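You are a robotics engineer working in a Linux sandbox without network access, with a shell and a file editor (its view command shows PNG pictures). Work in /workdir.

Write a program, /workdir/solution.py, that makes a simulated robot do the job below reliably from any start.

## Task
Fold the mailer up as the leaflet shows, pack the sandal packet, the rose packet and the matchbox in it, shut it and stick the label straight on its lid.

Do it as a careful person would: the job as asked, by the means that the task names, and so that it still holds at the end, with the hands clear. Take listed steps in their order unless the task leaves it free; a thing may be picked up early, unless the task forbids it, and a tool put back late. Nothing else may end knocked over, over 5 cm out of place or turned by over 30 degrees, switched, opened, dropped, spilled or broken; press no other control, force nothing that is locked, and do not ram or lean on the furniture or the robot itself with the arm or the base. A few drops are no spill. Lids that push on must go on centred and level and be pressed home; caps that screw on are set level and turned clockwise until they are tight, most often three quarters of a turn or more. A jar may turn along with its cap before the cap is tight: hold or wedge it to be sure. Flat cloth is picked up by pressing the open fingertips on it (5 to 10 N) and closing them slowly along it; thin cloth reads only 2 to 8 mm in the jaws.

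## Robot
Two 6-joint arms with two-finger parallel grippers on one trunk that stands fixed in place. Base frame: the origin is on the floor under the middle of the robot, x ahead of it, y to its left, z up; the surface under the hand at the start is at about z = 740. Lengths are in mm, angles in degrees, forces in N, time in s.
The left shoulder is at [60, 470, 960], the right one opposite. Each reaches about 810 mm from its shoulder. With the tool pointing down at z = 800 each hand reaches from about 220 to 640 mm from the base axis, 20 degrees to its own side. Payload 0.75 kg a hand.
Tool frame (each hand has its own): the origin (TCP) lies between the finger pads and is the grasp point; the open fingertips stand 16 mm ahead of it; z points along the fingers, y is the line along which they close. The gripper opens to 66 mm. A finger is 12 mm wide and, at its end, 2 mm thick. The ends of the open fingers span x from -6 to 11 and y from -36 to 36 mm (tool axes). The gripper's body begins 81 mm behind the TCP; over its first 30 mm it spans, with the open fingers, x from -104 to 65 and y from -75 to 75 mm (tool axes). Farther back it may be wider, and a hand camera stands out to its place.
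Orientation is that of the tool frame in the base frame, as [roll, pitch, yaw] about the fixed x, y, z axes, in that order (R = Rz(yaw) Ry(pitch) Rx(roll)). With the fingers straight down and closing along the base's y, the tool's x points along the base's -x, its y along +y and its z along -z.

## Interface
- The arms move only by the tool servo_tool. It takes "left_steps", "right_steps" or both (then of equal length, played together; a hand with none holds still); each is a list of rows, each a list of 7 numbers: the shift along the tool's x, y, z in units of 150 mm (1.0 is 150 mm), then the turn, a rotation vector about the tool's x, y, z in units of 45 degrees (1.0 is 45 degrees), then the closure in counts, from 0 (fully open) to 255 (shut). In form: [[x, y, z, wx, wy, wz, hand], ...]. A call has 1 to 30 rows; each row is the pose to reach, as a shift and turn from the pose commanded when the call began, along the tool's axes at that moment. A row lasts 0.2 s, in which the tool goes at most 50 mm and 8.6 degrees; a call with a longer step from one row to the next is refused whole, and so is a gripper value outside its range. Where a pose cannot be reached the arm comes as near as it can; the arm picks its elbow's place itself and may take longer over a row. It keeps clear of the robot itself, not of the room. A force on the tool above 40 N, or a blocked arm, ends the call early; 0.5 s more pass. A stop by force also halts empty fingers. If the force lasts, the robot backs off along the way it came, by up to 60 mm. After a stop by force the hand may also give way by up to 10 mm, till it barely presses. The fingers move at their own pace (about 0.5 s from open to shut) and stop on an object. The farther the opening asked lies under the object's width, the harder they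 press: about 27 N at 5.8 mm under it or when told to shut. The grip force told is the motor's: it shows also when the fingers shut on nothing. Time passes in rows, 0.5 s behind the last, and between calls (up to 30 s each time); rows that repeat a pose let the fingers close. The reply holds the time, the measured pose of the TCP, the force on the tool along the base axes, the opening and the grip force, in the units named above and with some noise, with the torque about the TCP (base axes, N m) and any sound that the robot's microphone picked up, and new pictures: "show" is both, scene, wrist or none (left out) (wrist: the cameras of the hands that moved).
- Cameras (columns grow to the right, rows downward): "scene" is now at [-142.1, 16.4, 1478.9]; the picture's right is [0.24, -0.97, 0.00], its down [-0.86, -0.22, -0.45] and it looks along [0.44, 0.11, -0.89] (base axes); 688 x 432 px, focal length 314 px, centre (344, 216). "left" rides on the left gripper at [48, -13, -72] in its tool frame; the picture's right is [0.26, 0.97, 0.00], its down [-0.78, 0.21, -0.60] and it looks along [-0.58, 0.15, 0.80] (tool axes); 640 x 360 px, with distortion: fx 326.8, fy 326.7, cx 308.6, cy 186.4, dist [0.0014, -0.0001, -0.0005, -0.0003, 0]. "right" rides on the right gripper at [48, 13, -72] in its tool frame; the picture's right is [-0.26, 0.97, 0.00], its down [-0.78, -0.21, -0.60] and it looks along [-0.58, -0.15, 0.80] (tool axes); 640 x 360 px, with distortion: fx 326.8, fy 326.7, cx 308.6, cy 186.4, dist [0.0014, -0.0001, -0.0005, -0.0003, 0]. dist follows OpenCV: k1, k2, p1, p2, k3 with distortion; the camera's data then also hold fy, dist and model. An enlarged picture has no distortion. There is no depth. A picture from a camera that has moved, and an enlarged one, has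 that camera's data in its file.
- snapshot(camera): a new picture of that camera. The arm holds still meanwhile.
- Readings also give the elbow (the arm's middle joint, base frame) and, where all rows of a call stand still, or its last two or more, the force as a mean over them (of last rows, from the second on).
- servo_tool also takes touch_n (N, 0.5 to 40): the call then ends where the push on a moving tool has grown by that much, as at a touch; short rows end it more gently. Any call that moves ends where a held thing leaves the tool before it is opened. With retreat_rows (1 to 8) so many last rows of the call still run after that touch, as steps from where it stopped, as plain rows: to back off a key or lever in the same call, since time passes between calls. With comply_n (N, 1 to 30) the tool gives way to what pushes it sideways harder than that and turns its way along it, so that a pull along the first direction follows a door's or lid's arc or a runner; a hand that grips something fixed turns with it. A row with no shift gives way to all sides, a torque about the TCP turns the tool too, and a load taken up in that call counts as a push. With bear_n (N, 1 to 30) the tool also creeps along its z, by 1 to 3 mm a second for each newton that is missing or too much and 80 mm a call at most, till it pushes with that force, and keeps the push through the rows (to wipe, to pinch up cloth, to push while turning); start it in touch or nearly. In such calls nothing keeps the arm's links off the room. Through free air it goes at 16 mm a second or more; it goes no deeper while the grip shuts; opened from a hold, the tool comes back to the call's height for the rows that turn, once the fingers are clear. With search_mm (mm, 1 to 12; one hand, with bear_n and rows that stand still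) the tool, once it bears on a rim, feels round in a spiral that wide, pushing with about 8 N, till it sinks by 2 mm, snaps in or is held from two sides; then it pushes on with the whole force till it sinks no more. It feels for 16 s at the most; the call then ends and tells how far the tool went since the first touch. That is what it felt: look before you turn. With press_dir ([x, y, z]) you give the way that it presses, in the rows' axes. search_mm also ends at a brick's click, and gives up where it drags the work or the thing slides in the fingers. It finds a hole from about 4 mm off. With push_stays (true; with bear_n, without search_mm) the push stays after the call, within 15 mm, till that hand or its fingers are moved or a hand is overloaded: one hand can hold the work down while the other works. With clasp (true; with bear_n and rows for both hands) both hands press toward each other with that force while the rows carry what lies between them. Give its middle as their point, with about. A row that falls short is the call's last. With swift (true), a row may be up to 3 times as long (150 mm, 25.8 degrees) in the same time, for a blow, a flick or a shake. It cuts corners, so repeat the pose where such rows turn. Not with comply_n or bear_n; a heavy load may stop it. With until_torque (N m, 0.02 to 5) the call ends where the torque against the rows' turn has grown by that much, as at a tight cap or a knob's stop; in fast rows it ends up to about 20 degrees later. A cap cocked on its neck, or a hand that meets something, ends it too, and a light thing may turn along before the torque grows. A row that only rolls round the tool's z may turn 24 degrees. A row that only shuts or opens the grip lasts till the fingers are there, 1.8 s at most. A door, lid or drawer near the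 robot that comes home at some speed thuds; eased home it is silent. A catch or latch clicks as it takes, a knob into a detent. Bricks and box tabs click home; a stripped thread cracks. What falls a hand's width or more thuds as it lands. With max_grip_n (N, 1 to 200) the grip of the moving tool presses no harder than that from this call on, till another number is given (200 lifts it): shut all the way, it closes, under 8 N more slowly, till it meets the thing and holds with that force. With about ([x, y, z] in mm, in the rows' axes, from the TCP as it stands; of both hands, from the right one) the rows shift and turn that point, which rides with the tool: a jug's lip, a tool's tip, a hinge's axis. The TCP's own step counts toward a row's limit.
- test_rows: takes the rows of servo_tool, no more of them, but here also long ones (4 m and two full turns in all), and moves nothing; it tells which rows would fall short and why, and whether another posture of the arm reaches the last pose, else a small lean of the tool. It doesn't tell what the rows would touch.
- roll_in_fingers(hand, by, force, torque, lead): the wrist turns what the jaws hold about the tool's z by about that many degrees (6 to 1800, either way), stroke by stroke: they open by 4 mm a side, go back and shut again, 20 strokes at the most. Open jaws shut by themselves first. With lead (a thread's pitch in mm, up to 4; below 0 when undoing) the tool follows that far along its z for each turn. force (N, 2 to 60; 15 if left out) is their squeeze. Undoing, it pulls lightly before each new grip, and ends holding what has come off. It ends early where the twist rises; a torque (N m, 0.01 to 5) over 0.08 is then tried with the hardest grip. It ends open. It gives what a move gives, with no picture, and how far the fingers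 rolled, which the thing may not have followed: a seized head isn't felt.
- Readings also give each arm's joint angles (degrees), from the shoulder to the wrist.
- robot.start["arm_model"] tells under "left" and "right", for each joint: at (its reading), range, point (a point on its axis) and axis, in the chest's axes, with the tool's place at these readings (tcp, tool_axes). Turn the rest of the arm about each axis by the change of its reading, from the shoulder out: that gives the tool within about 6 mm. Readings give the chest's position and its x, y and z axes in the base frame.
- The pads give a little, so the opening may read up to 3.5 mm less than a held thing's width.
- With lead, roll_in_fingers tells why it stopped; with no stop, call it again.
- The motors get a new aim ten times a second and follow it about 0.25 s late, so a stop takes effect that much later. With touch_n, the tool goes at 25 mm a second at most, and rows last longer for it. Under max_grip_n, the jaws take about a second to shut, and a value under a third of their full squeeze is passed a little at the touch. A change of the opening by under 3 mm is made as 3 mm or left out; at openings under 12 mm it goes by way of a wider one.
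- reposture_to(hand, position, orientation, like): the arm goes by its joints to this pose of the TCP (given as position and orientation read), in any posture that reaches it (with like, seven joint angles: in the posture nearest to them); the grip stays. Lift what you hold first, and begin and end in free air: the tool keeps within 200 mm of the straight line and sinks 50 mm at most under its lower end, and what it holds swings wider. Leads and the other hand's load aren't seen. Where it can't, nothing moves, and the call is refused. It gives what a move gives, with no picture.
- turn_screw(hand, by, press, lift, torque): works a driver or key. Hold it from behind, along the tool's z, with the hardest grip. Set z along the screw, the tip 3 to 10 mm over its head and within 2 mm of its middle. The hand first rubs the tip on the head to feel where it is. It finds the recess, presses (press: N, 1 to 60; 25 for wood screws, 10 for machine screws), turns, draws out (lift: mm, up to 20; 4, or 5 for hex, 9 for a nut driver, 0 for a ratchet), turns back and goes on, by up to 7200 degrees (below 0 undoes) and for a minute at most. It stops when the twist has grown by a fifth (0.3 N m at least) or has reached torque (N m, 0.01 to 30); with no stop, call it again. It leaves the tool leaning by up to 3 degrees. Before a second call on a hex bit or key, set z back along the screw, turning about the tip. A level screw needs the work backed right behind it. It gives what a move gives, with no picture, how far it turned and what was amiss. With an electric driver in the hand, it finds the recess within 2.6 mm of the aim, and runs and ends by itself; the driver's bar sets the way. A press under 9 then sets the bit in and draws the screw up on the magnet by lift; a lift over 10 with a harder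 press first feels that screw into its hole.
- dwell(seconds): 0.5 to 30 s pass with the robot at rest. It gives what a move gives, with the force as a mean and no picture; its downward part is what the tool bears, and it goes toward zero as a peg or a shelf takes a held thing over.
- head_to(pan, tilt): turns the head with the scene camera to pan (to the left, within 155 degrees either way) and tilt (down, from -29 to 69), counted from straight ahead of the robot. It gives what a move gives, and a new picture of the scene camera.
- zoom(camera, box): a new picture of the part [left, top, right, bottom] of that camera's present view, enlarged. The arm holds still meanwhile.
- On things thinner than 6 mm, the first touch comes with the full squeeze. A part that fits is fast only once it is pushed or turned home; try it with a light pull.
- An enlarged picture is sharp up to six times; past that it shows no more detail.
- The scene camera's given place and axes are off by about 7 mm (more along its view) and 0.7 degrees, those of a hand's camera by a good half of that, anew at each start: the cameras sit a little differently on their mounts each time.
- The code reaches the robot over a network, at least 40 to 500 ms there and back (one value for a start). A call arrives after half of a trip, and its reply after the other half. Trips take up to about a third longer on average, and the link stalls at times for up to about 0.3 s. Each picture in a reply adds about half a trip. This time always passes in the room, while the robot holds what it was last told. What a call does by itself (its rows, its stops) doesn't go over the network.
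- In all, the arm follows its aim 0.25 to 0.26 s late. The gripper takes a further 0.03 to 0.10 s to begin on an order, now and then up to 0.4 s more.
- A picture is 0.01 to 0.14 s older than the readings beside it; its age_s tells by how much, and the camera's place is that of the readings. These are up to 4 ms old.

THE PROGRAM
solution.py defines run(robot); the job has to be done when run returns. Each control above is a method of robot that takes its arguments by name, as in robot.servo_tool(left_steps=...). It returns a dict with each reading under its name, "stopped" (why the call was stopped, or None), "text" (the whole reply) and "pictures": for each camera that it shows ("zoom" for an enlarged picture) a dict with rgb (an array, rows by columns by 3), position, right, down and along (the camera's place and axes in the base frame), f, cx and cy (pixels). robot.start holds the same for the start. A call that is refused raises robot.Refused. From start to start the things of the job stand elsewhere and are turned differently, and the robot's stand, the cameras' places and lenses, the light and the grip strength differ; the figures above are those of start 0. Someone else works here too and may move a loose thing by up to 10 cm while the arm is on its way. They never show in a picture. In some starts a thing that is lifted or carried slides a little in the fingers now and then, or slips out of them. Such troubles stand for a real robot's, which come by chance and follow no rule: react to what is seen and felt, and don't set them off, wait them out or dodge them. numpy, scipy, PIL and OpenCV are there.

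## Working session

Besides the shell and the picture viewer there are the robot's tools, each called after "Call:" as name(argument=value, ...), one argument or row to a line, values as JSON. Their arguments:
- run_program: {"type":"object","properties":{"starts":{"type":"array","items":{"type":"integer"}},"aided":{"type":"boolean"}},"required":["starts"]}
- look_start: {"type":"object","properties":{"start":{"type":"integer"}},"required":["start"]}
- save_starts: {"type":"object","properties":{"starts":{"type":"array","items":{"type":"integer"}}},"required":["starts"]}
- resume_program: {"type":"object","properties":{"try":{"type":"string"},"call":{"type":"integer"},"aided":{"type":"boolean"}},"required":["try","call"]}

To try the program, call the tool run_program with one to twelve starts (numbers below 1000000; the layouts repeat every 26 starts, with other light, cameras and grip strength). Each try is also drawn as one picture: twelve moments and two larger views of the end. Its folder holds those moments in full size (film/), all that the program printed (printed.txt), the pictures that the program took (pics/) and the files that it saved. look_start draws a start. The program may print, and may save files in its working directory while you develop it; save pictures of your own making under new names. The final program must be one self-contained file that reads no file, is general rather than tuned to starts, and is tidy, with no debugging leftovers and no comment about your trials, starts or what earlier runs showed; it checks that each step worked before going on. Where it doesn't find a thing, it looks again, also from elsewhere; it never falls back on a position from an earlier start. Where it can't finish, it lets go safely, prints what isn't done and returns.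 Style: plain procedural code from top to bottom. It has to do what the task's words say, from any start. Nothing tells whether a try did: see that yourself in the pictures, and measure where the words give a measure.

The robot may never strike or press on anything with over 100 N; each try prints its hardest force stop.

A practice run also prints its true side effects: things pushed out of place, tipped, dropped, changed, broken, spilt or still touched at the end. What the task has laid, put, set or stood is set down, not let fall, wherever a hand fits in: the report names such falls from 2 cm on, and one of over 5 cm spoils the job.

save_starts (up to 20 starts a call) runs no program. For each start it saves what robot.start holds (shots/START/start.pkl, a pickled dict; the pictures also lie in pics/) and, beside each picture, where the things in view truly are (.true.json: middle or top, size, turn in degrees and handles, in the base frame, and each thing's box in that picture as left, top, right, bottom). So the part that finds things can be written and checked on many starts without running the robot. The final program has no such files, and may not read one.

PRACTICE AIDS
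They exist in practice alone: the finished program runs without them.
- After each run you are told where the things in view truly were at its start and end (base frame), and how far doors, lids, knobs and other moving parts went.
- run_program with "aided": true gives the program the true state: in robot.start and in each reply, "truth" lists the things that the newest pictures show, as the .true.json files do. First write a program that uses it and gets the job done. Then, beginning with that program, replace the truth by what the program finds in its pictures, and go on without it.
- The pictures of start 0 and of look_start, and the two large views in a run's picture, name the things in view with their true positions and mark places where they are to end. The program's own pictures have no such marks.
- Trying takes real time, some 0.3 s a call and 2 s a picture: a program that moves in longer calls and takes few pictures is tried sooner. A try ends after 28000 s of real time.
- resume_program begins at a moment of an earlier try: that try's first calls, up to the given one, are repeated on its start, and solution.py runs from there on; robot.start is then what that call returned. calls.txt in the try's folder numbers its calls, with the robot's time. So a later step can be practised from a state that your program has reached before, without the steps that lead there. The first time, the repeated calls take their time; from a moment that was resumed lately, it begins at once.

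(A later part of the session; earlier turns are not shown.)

View /workdir/view/m0.png

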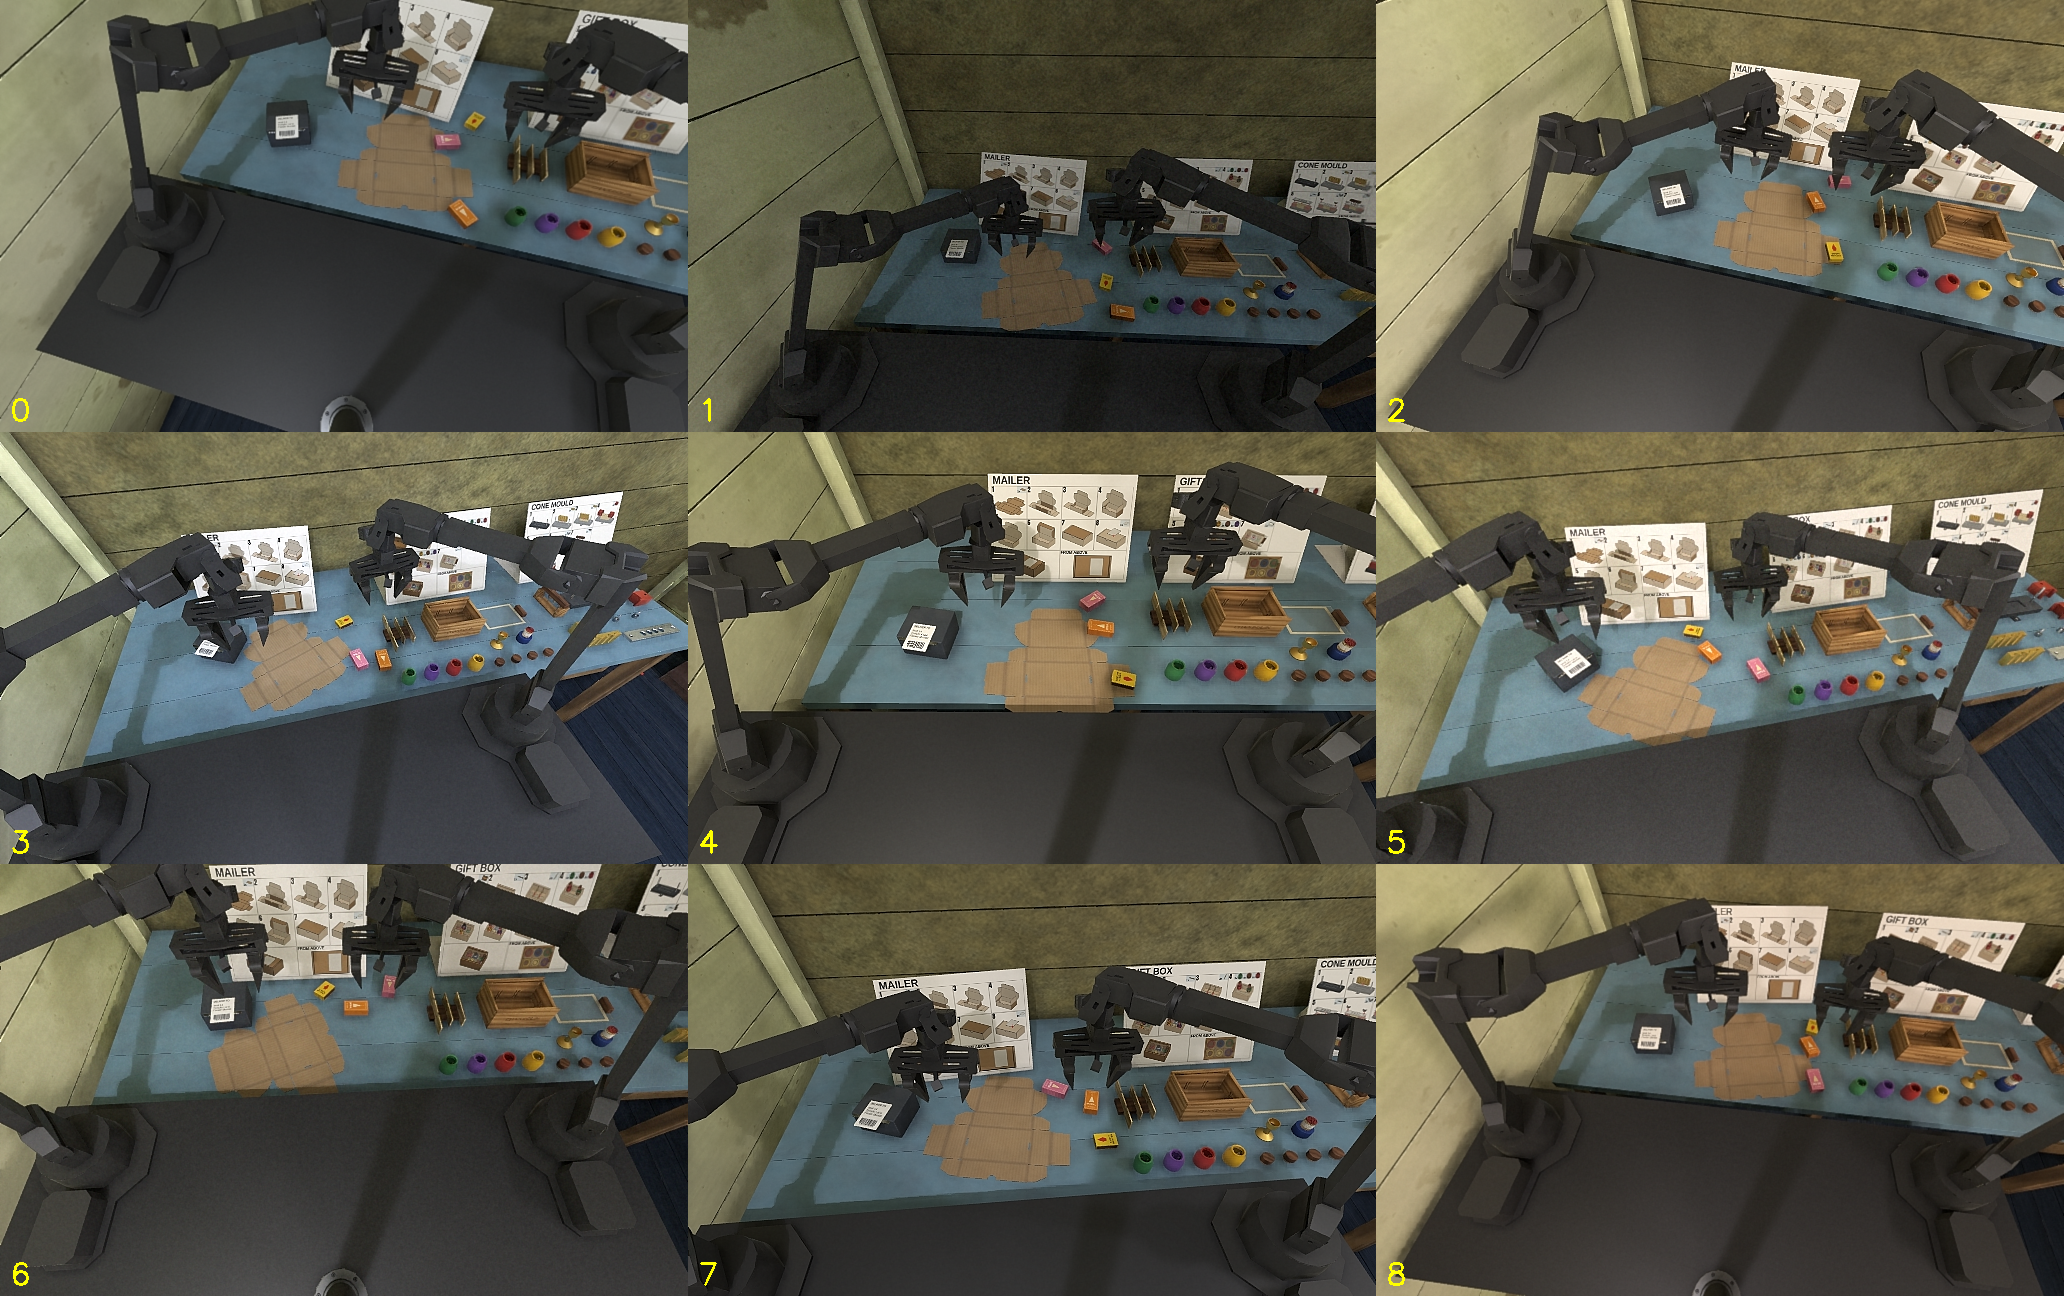

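View /workdir/view/m1.png

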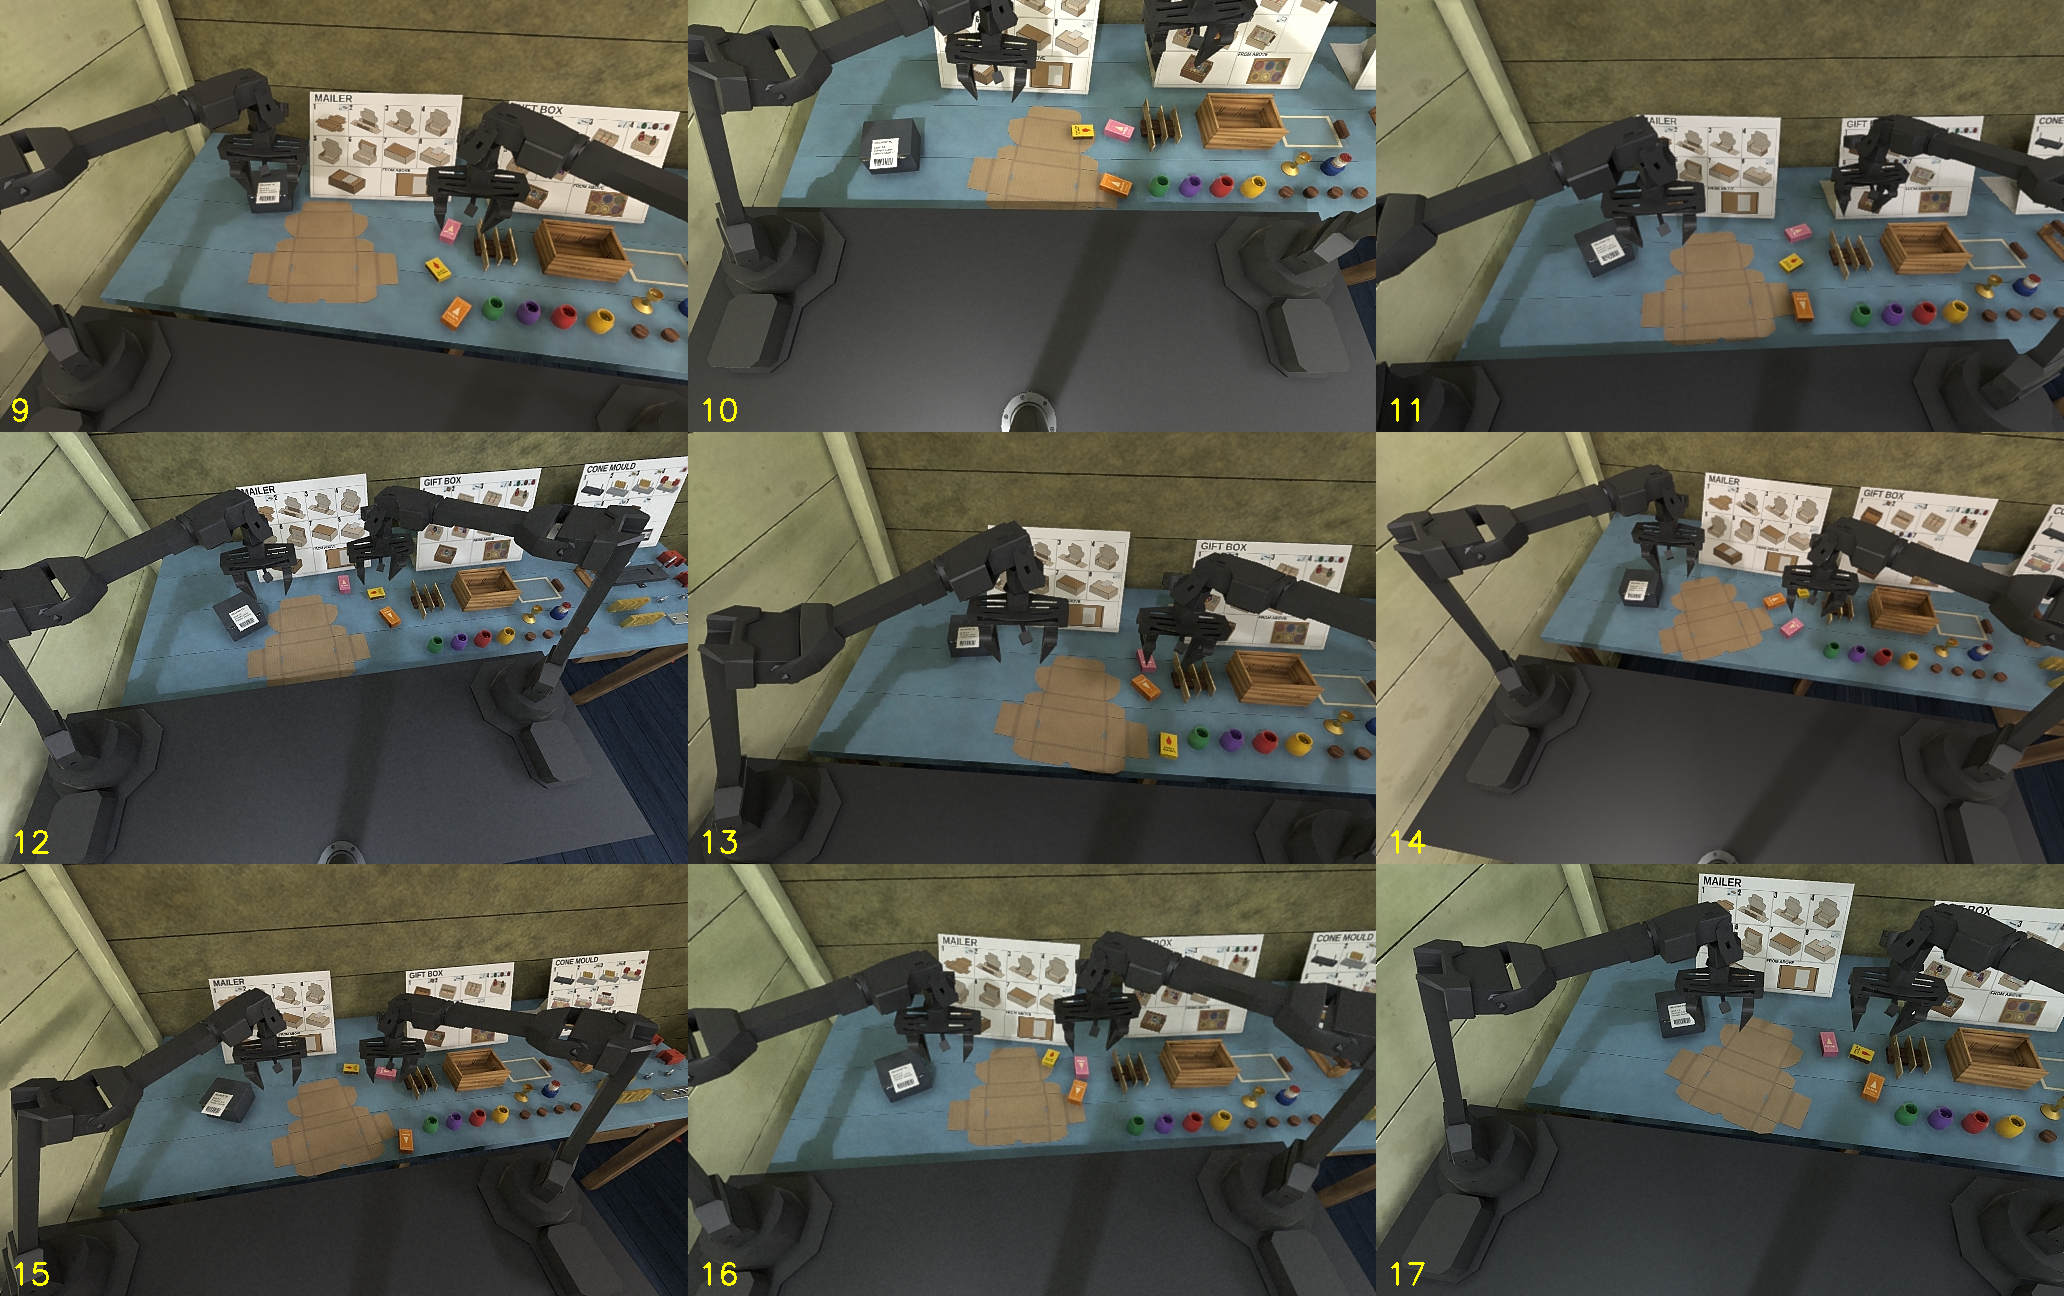

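View /workdir/view/m2.png

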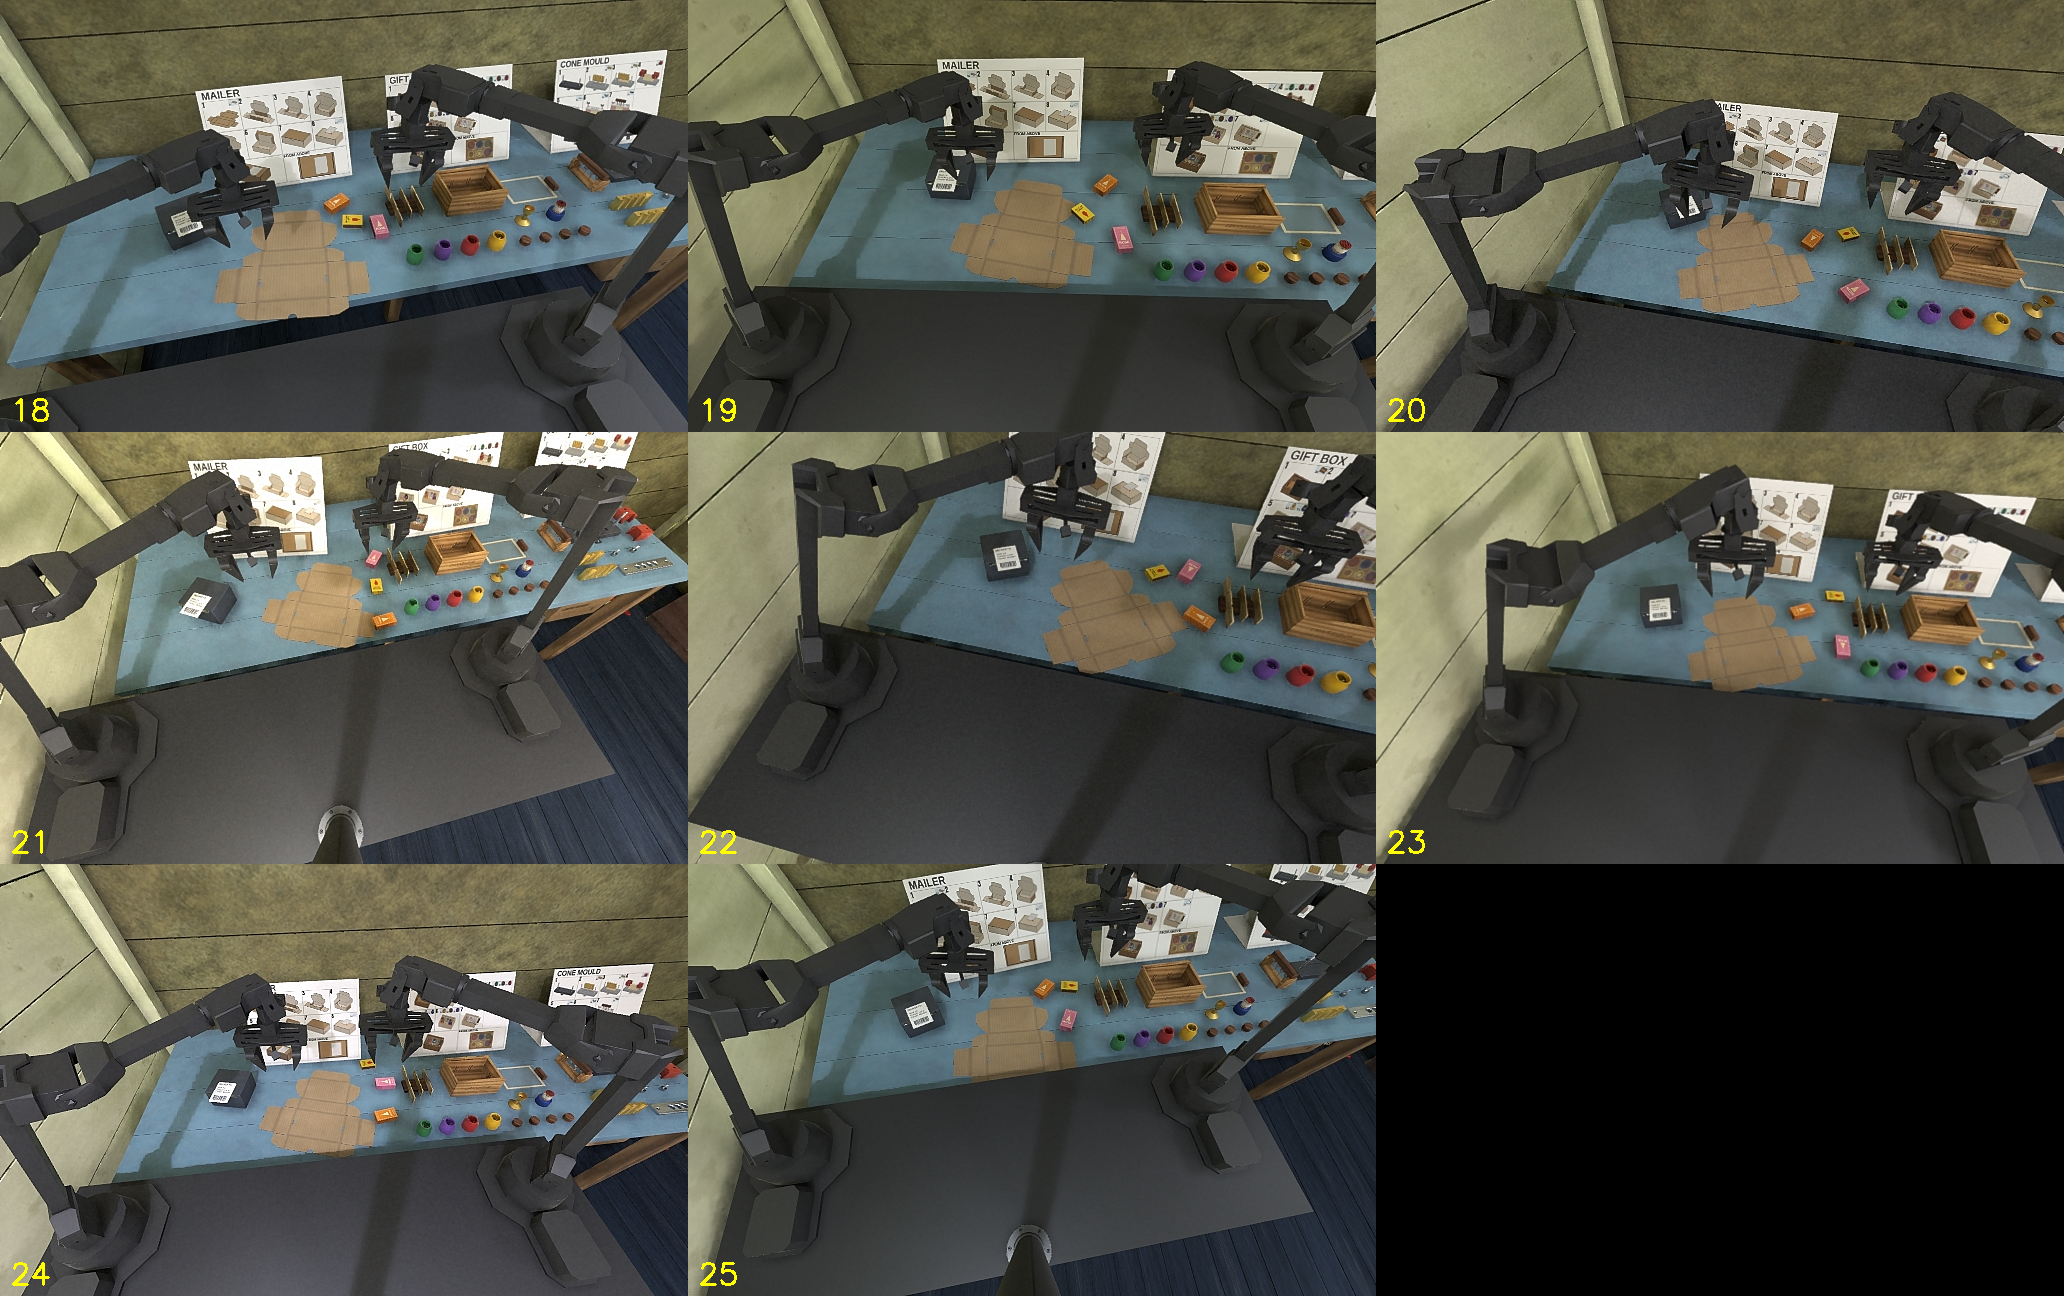

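```bash
cd /workdir && cat > solution.py <<'E'
import numpy as np, json, pickle
from scipy.spatial.transform import Rotation as Rot
from PIL import Image
def run(robot):
    s=robot.start
    print(json.dumps(s.get('truth'))[:300])
    def pose(r,h): return np.array(r[h+'_position']), Rot.from_euler('xyz',r[h+'_orientation'],degrees=True).as_matrix()
    cmd={h:pose(s,h) for h in ('left','right')}
    def go(t):
        n=1
        for h,(p,R) in t.items():
            p0,R0=cmd[h]
            n=max(n,int(np.linalg.norm(p-p0)/35)+1,int(np.degrees(Rot.from_matrix(R0.T@R).magnitude())/7)+1)
        a={}
        for h,(p,R) in t.items():
            p0,R0=cmd[h]
            d=R0.T@(p-p0)/150; w=np.degrees(Rot.from_matrix(R0.T@R).as_rotvec())/45
            a[h+'_steps']=[list(d*k/n)+list(w*k/n)+[0] for k in range(1,n+1)]
            cmd[h]=(p,R)
        r=robot.servo_tool(show='both',**a); print(r['text']); return r
    D=np.diag([-1.,1,-1])
    go({'left':(np.array([300,400,1050.]),D),'right':(np.array([300,-400,1050.]),D)})
    r=robot.head_to(pan=0,tilt=45)
    def proj(p,c):
        d=np.array(p)-c['position']; z=d@c['along']; return c['cx']+c['f']*(d@c['right'])/z, c['cy']+c['f']*(d@c['down'])/z
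    c=r['pictures']['scene']
    for p,w in (([740,130,840],100),([740,130,900],58),([430,130,740],120),([577,327,800],58)):
        u,v=proj(p,c)
        z=robot.zoom(camera='scene',box=[int(u-w),int(v-w*.63),int(u+w),int(v+w*.63)])
        print(z.keys(), {k:(v if k!='rgb' else v.shape) for k,v in z['pictures']['zoom'].items()}, z['clock'] if 'clock' in z else None)
    # look at the leaflet with the left hand
    R=Rot.from_euler('y',-35,degrees=True).as_matrix()@D
    r=go({'left':(np.array([560,130,960.]),R)})
    for b in ([0,0,320,180],[320,0,640,180],[0,180,320,360],[320,180,640,360]):
        robot.zoom(camera='left',box=b)
    R=Rot.from_euler('y',25,degrees=True).as_matrix()@D
    r=go({'left':(np.array([400,140,1000.]),R)})
    r=go({'left':(np.array([470,327,880.]),Rot.from_euler('y',-30,degrees=True).as_matrix()@D)})
E
```

```text
(no output)
```

Call:
run_program(
  starts=[9],
  aided=true,
)

```text
start 9: the program ran to its end; ended at 16 s after 13 calls; force stops 0; side effects: none; picture: runs/003_start9/film.png
truly, at the start (base frame, mm): mailer middle [399.0, 142.0, 741.0], turned -82.0 degrees; sandal packet middle [310.0, -178.0, 751.0], turned -123.0 degrees; mailer inside top [403.0, 143.0, 742.0], turned -82.0 degrees; rose packet middle [558.0, -181.0, 751.0], turned -111.0 degrees; matchbox middle [427.0, -143.0, 748.0], turned -55.0 degrees; label middle [577.0, 327.0, 815.0], turned -78.0 degrees; mailer left outer wall middle [384.0, 251.0, 741.0], turned to -0.0 degrees (shut 90.0, open 0.0); green pot middle [330.0, -260.0, 762.0], turned -90.0 degrees; mailer left front ear middle [312.0, 237.0, 741.0], turned to -0.0 degrees (shut 90.0, open 0.0); mailer left wall top middle [381.0, 277.0, 741.0], turned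 to -0.0 degrees (shut 90.0, open 0.0); mailer left inner wall middle [377.0, 303.0, 741.0], turned to 0.0 degrees (shut 90.0, open 0.0); mailer front wall middle [325.0, 132.0, 741.0], turned to 0.0 degrees (shut 90.0, open 0.0); mailer left back ear middle [458.0, 256.0, 741.0], turned to 0.0 degrees (shut 90.0, open 0.0); mailer right inner wall middle [420.0, -18.0, 741.0], turned to 0.0 degrees (shut 90.0, open 0.0); mailer back wall middle [473.0, 152.0, 741.0], turned to -0.0 degrees (shut 90.0, open 0.0); mailer right front ear middle [340.0, 28.0, 741.0], turned to -0.0 degrees (shut 90.0, open 0.0)
truly, at the end (base frame, mm): mailer middle [399.0, 142.0, 741.0], turned -82.0 degrees; sandal packet middle [310.0, -178.0, 751.0], turned -123.0 degrees; mailer inside top [403.0, 143.0, 742.0], turned -82.0 degrees; rose packet middle [558.0, -181.0, 751.0], turned -111.0 degrees; matchbox middle [427.0, -143.0, 748.0], turned -55.0 degrees; label middle [577.0, 327.0, 815.0], turned -78.0 degrees; mailer left back ear middle [458.0, 256.0, 741.0], turned to 0.0 degrees (shut 90.0, open 0.0); mailer left inner wall middle [377.0, 303.0, 741.0], turned to 0.0 degrees (shut 90.0, open 0.0); mailer left lid wing middle [536.0, 256.0, 741.0], turned to 0.0 degrees (shut 90.0, open 0.0); mailer left wall top middle [381.0, 277.0, 741.0], turned to -0.0 degrees (shut 90.0, open 0.0); mailer left outer wall middle [384.0, 251.0, 741.0], turned to -0.0 degrees (shut 90.0, open 0.0); label feeder middle [619.0, 336.0, 777.0], turned -78.0 degrees; mailer back wall middle [473.0, 152.0, 741.0], turned to -0.0 degrees (shut 90.0, open 0.0); mailer left front ear middle [312.0, 237.0, 741.0], turned to -0.0 degrees (shut 90.0, open 0.0); mailer lid middle [546.0, 162.0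, 741.0], turned to -0.0 degrees (shut 90.0, open 0.0); mailer tuck flap middle [616.0, 171.0, 741.0], turned to -0.0 degrees (shut 90.0, open 0.0)
truly, parts that move: mailer left outer wall turns from 90 (shut) to 0 (open) degrees: -0 at the start, -0 to -0 on the way, -0 at the end; mailer left front ear turns from 90 (shut) to 0 (open) degrees: -0 at the start, -0 to -0 on the way, -0 at the end; mailer left wall top turns from 90 (shut) to 0 (open) degrees: -0 at the start, -0 to -0 on the way, -0 at the end; mailer left inner wall turns from 90 (shut) to 0 (open) degrees: 0 at the start, 0 to 0 on the way, 0 at the end; mailer front wall turns from 90 (shut) to 0 (open) degrees: 0 at the start, 0 to 0 on the way, 0 at the end; mailer left back ear turns from 90 (shut) to 0 (open) degrees: 0 at the start, 0 to 0 on the way, 0 at the end; mailer right inner wall turns from 90 (shut) to 0 (open) degrees: 0 at the start, 0 to 0 on the way, 0 at the end; mailer back wall turns from 90 (shut) to 0 (open) degrees: -0 at the start, -0 to -0 on the way, -0 at the end
e-01]), 'along': array([ 7.081e-01,  7.000e-04, -7.061e-01]), 'f': 2112.6, 'cx': 1042.3, 'cy': 207.1, 'age_s': 0.026, 'rgb': (432, 688, 3)} None
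clock: 8.8
left_position: [557.7, 132.3, 959.4]
left_orientation: [180.0, 34.3, -179.6]
left_wrist_force: [-8.4, 6.5, 0.0]
left_ft_torque: [0.08, 0.23, 0.11]
left_opening: 65.9
left_grasp_force: 0.2
left_joint angles: [41.3, 34.0, 0.0, 65.8, -26.7, 56.3, 51.9]
left_elbow: [222.8, 327.0, 1175.1]
right_position: [300.8, -399.3, 1048.1]
right_orientation: [179.7, -0.1, -180.0]
right_wrist_force: [5.6, 2.6, 1.3]
right_ft_torque: [0.0, -0.16, 0.01]
right_opening: 65.9
right_grasp_force: 0.0
right_joint angles: [16.1, -20.3, 0.0, 113.1, 0.3, 87.3, 16.1]
right_elbow: [13.0, -483.1, 1261.9]
left joints allow a turn about the tool's z of: [220.0, -120.0]
chest position: [-0.2, 0.0, 959.8]
chest axes: [[1.0, 0.0, 0.0], [0.0, 1.0, 0.0], [0.0, 0.0, 1.0]]
head pan, tilt: [0.1, 44.9]
clock: 13.4
left_position: [401.0, 139.9, 1002.0]
left_orientation: [179.8, -24.4, 179.7]
left_wrist_force: [-13.1, 9.8, -4.9]
left_ft_torque: [-0.11, -0.23, 0.04]
left_opening: 65.9
left_grasp_force: 0.0
left_joint angles: [38.1, 40.4, 0.0, 43.2, 16.1, 115.5, 42.2]
left_elbow: [249.0, 322.0, 1149.9]
right_position: [300.4, -399.4, 1048.0]
right_orientation: [179.7, -0.1, -180.0]
right_wrist_force: [3.9, 0.8, 0.6]
right_ft_torque: [-0.03, -0.11, 0.0]
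right_opening: 65.9
right_grasp_force: 0.0
right_joint angles: [16.1, -20.4, 0.0, 113.1, 0.3, 87.4, 16.1]
right_elbow: [13.1, -484.0, 1262.0]
left joints allow a turn about the tool's z of: [210.0, -130.0]
chest position: [-0.2, 0.0, 959.8]
chest axes: [[1.0, 0.0, 0.0], [0.0, 1.0, 0.0], [0.0, 0.0, 1.0]]
head pan, tilt: [0.1, 44.9]
clock: 16.1
left_position: [468.9, 325.7, 875.0]
left_orientation: [179.7, 28.9, -179.9]
left_wrist_force: [8.5, -4.6, -2.8]
left_ft_torque: [0.11, 0.21, 0.15]
left_opening: 65.9
left_grasp_force: 0.1
left_joint angles: [25.0, 11.0, 0.0, 119.2, -28.4, 26.2, 48.2]
left_elbow: [164.9, 421.0, 1242.9]
right_position: [300.3, -399.7, 1047.9]
right_orientation: [179.7, -0.2, 180.0]
right_wrist_force: [3.0, 1.5, -0.6]
right_ft_torque: [0.01, -0.09, -0.02]
right_opening: 65.9
right_grasp_force: 0.1
right_joint angles: [16.1, -20.4, 0.0, 113.2, 0.3, 87.4, 16.1]
right_elbow: [13.1, -484.0, 1262.0]
left joints allow a turn about the tool's z of: [220.0, -120.0]
chest position: [-0.2, 0.0, 959.8]
chest axes: [[1.0, 0.0, 0.0], [0.0, 1.0, 0.0], [0.0, 0.0, 1.0]]
head pan, tilt: [0.1, 44.9]
```

```bash
cd /workdir/runs/003_start9 && ls . pics film && cat calls.txt | cut -c1-200 && cat > /workdir/dev/tile.py <<'E'
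import sys, cv2, numpy as np
# tile.py out cols scale files...
out,cols,sc=sys.argv[1],int(sys.argv[2]),float(sys.argv[3])
ims=[]
for f in sys.argv[4:]:
    im=cv2.imread(f); im=cv2.resize(im,None,fx=sc,fy=sc,interpolation=cv2.INTER_AREA if sc<1 else cv2.INTER_CUBIC)
    cv2.putText(im,f.split('/')[-1][:-4],(4,14),0,.5,(0,255,255),1); ims.append(im)
H=max(i.shape[0] for i in ims);W=max(i.shape[1] for i in ims)
ims=[cv2.copyMakeBorder(i,0,H-i.shape[0],0,W-i.shape[1],0) for i in ims]
while len(ims)%cols: ims.append(ims[0]*0)
cv2.imwrite(out,np.vstack([np.hstack(ims[i:i+cols]) for i in range(0,len(ims),cols)]))
E
```

```text
.:
calls.txt
film
film.png
pics
printed.txt
solution.py

film:
00_0s.png
01_2s.png
02_2s.png
03_4s.png
04_4s.png
05_9s.png
06_9s.png
07_13s.png
08_13s.png
09_16s.png
10_16s.png
11_16s.png

pics:
000_left.json
000_left.png
000_right.json
000_right.png
000_scene.json
000_scene.png
001_left.json
001_left.png
001_right.json
001_right.png
001_scene.json
001_scene.png
002_scene.json
002_scene.png
003_zoom.json
003_zoom.png
004_zoom.json
004_zoom.png
005_zoom.json
005_zoom.png
006_zoom.json
006_zoom.png
007_left.json
007_left.png
007_scene.json
007_scene.png
008_zoom.json
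008_zoom.png
009_zoom.json
009_zoom.png
010_zoom.json
010_zoom.png
011_zoom.json
011_zoom.png
012_left.json
012_left.png
012_scene.json
012_scene.png
013_left.json
013_left.png
013_scene.json
013_scene.png
1 2.3 s servo_tool
2 4.0 s head_to
3 4.4 s zoom
4 4.8 s zoom
5 5.2 s zoom
6 5.5 s zoom
7 8.8 s servo_tool
8 9.5 s zoom
9 9.9 s zoom
10 10.3 s zoom
11 10.7 s zoom
12 13.4 s servo_tool
13 16.1 s servo_tool
```

```bash
cd /workdir/runs/003_start9/pics && python3 /workdir/dev/tile.py /workdir/view/a.png 2 1.3 003_zoom.png 004_zoom.png 005_zoom.png 006_zoom.png;  python3 /workdir/dev/tile.py /workdir/view/b.png 2 1.3 008_zoom.png 009_zoom.png 010_zoom.png 011_zoom.png 012_left.png 013_left.png
```

```text
(no output)
```

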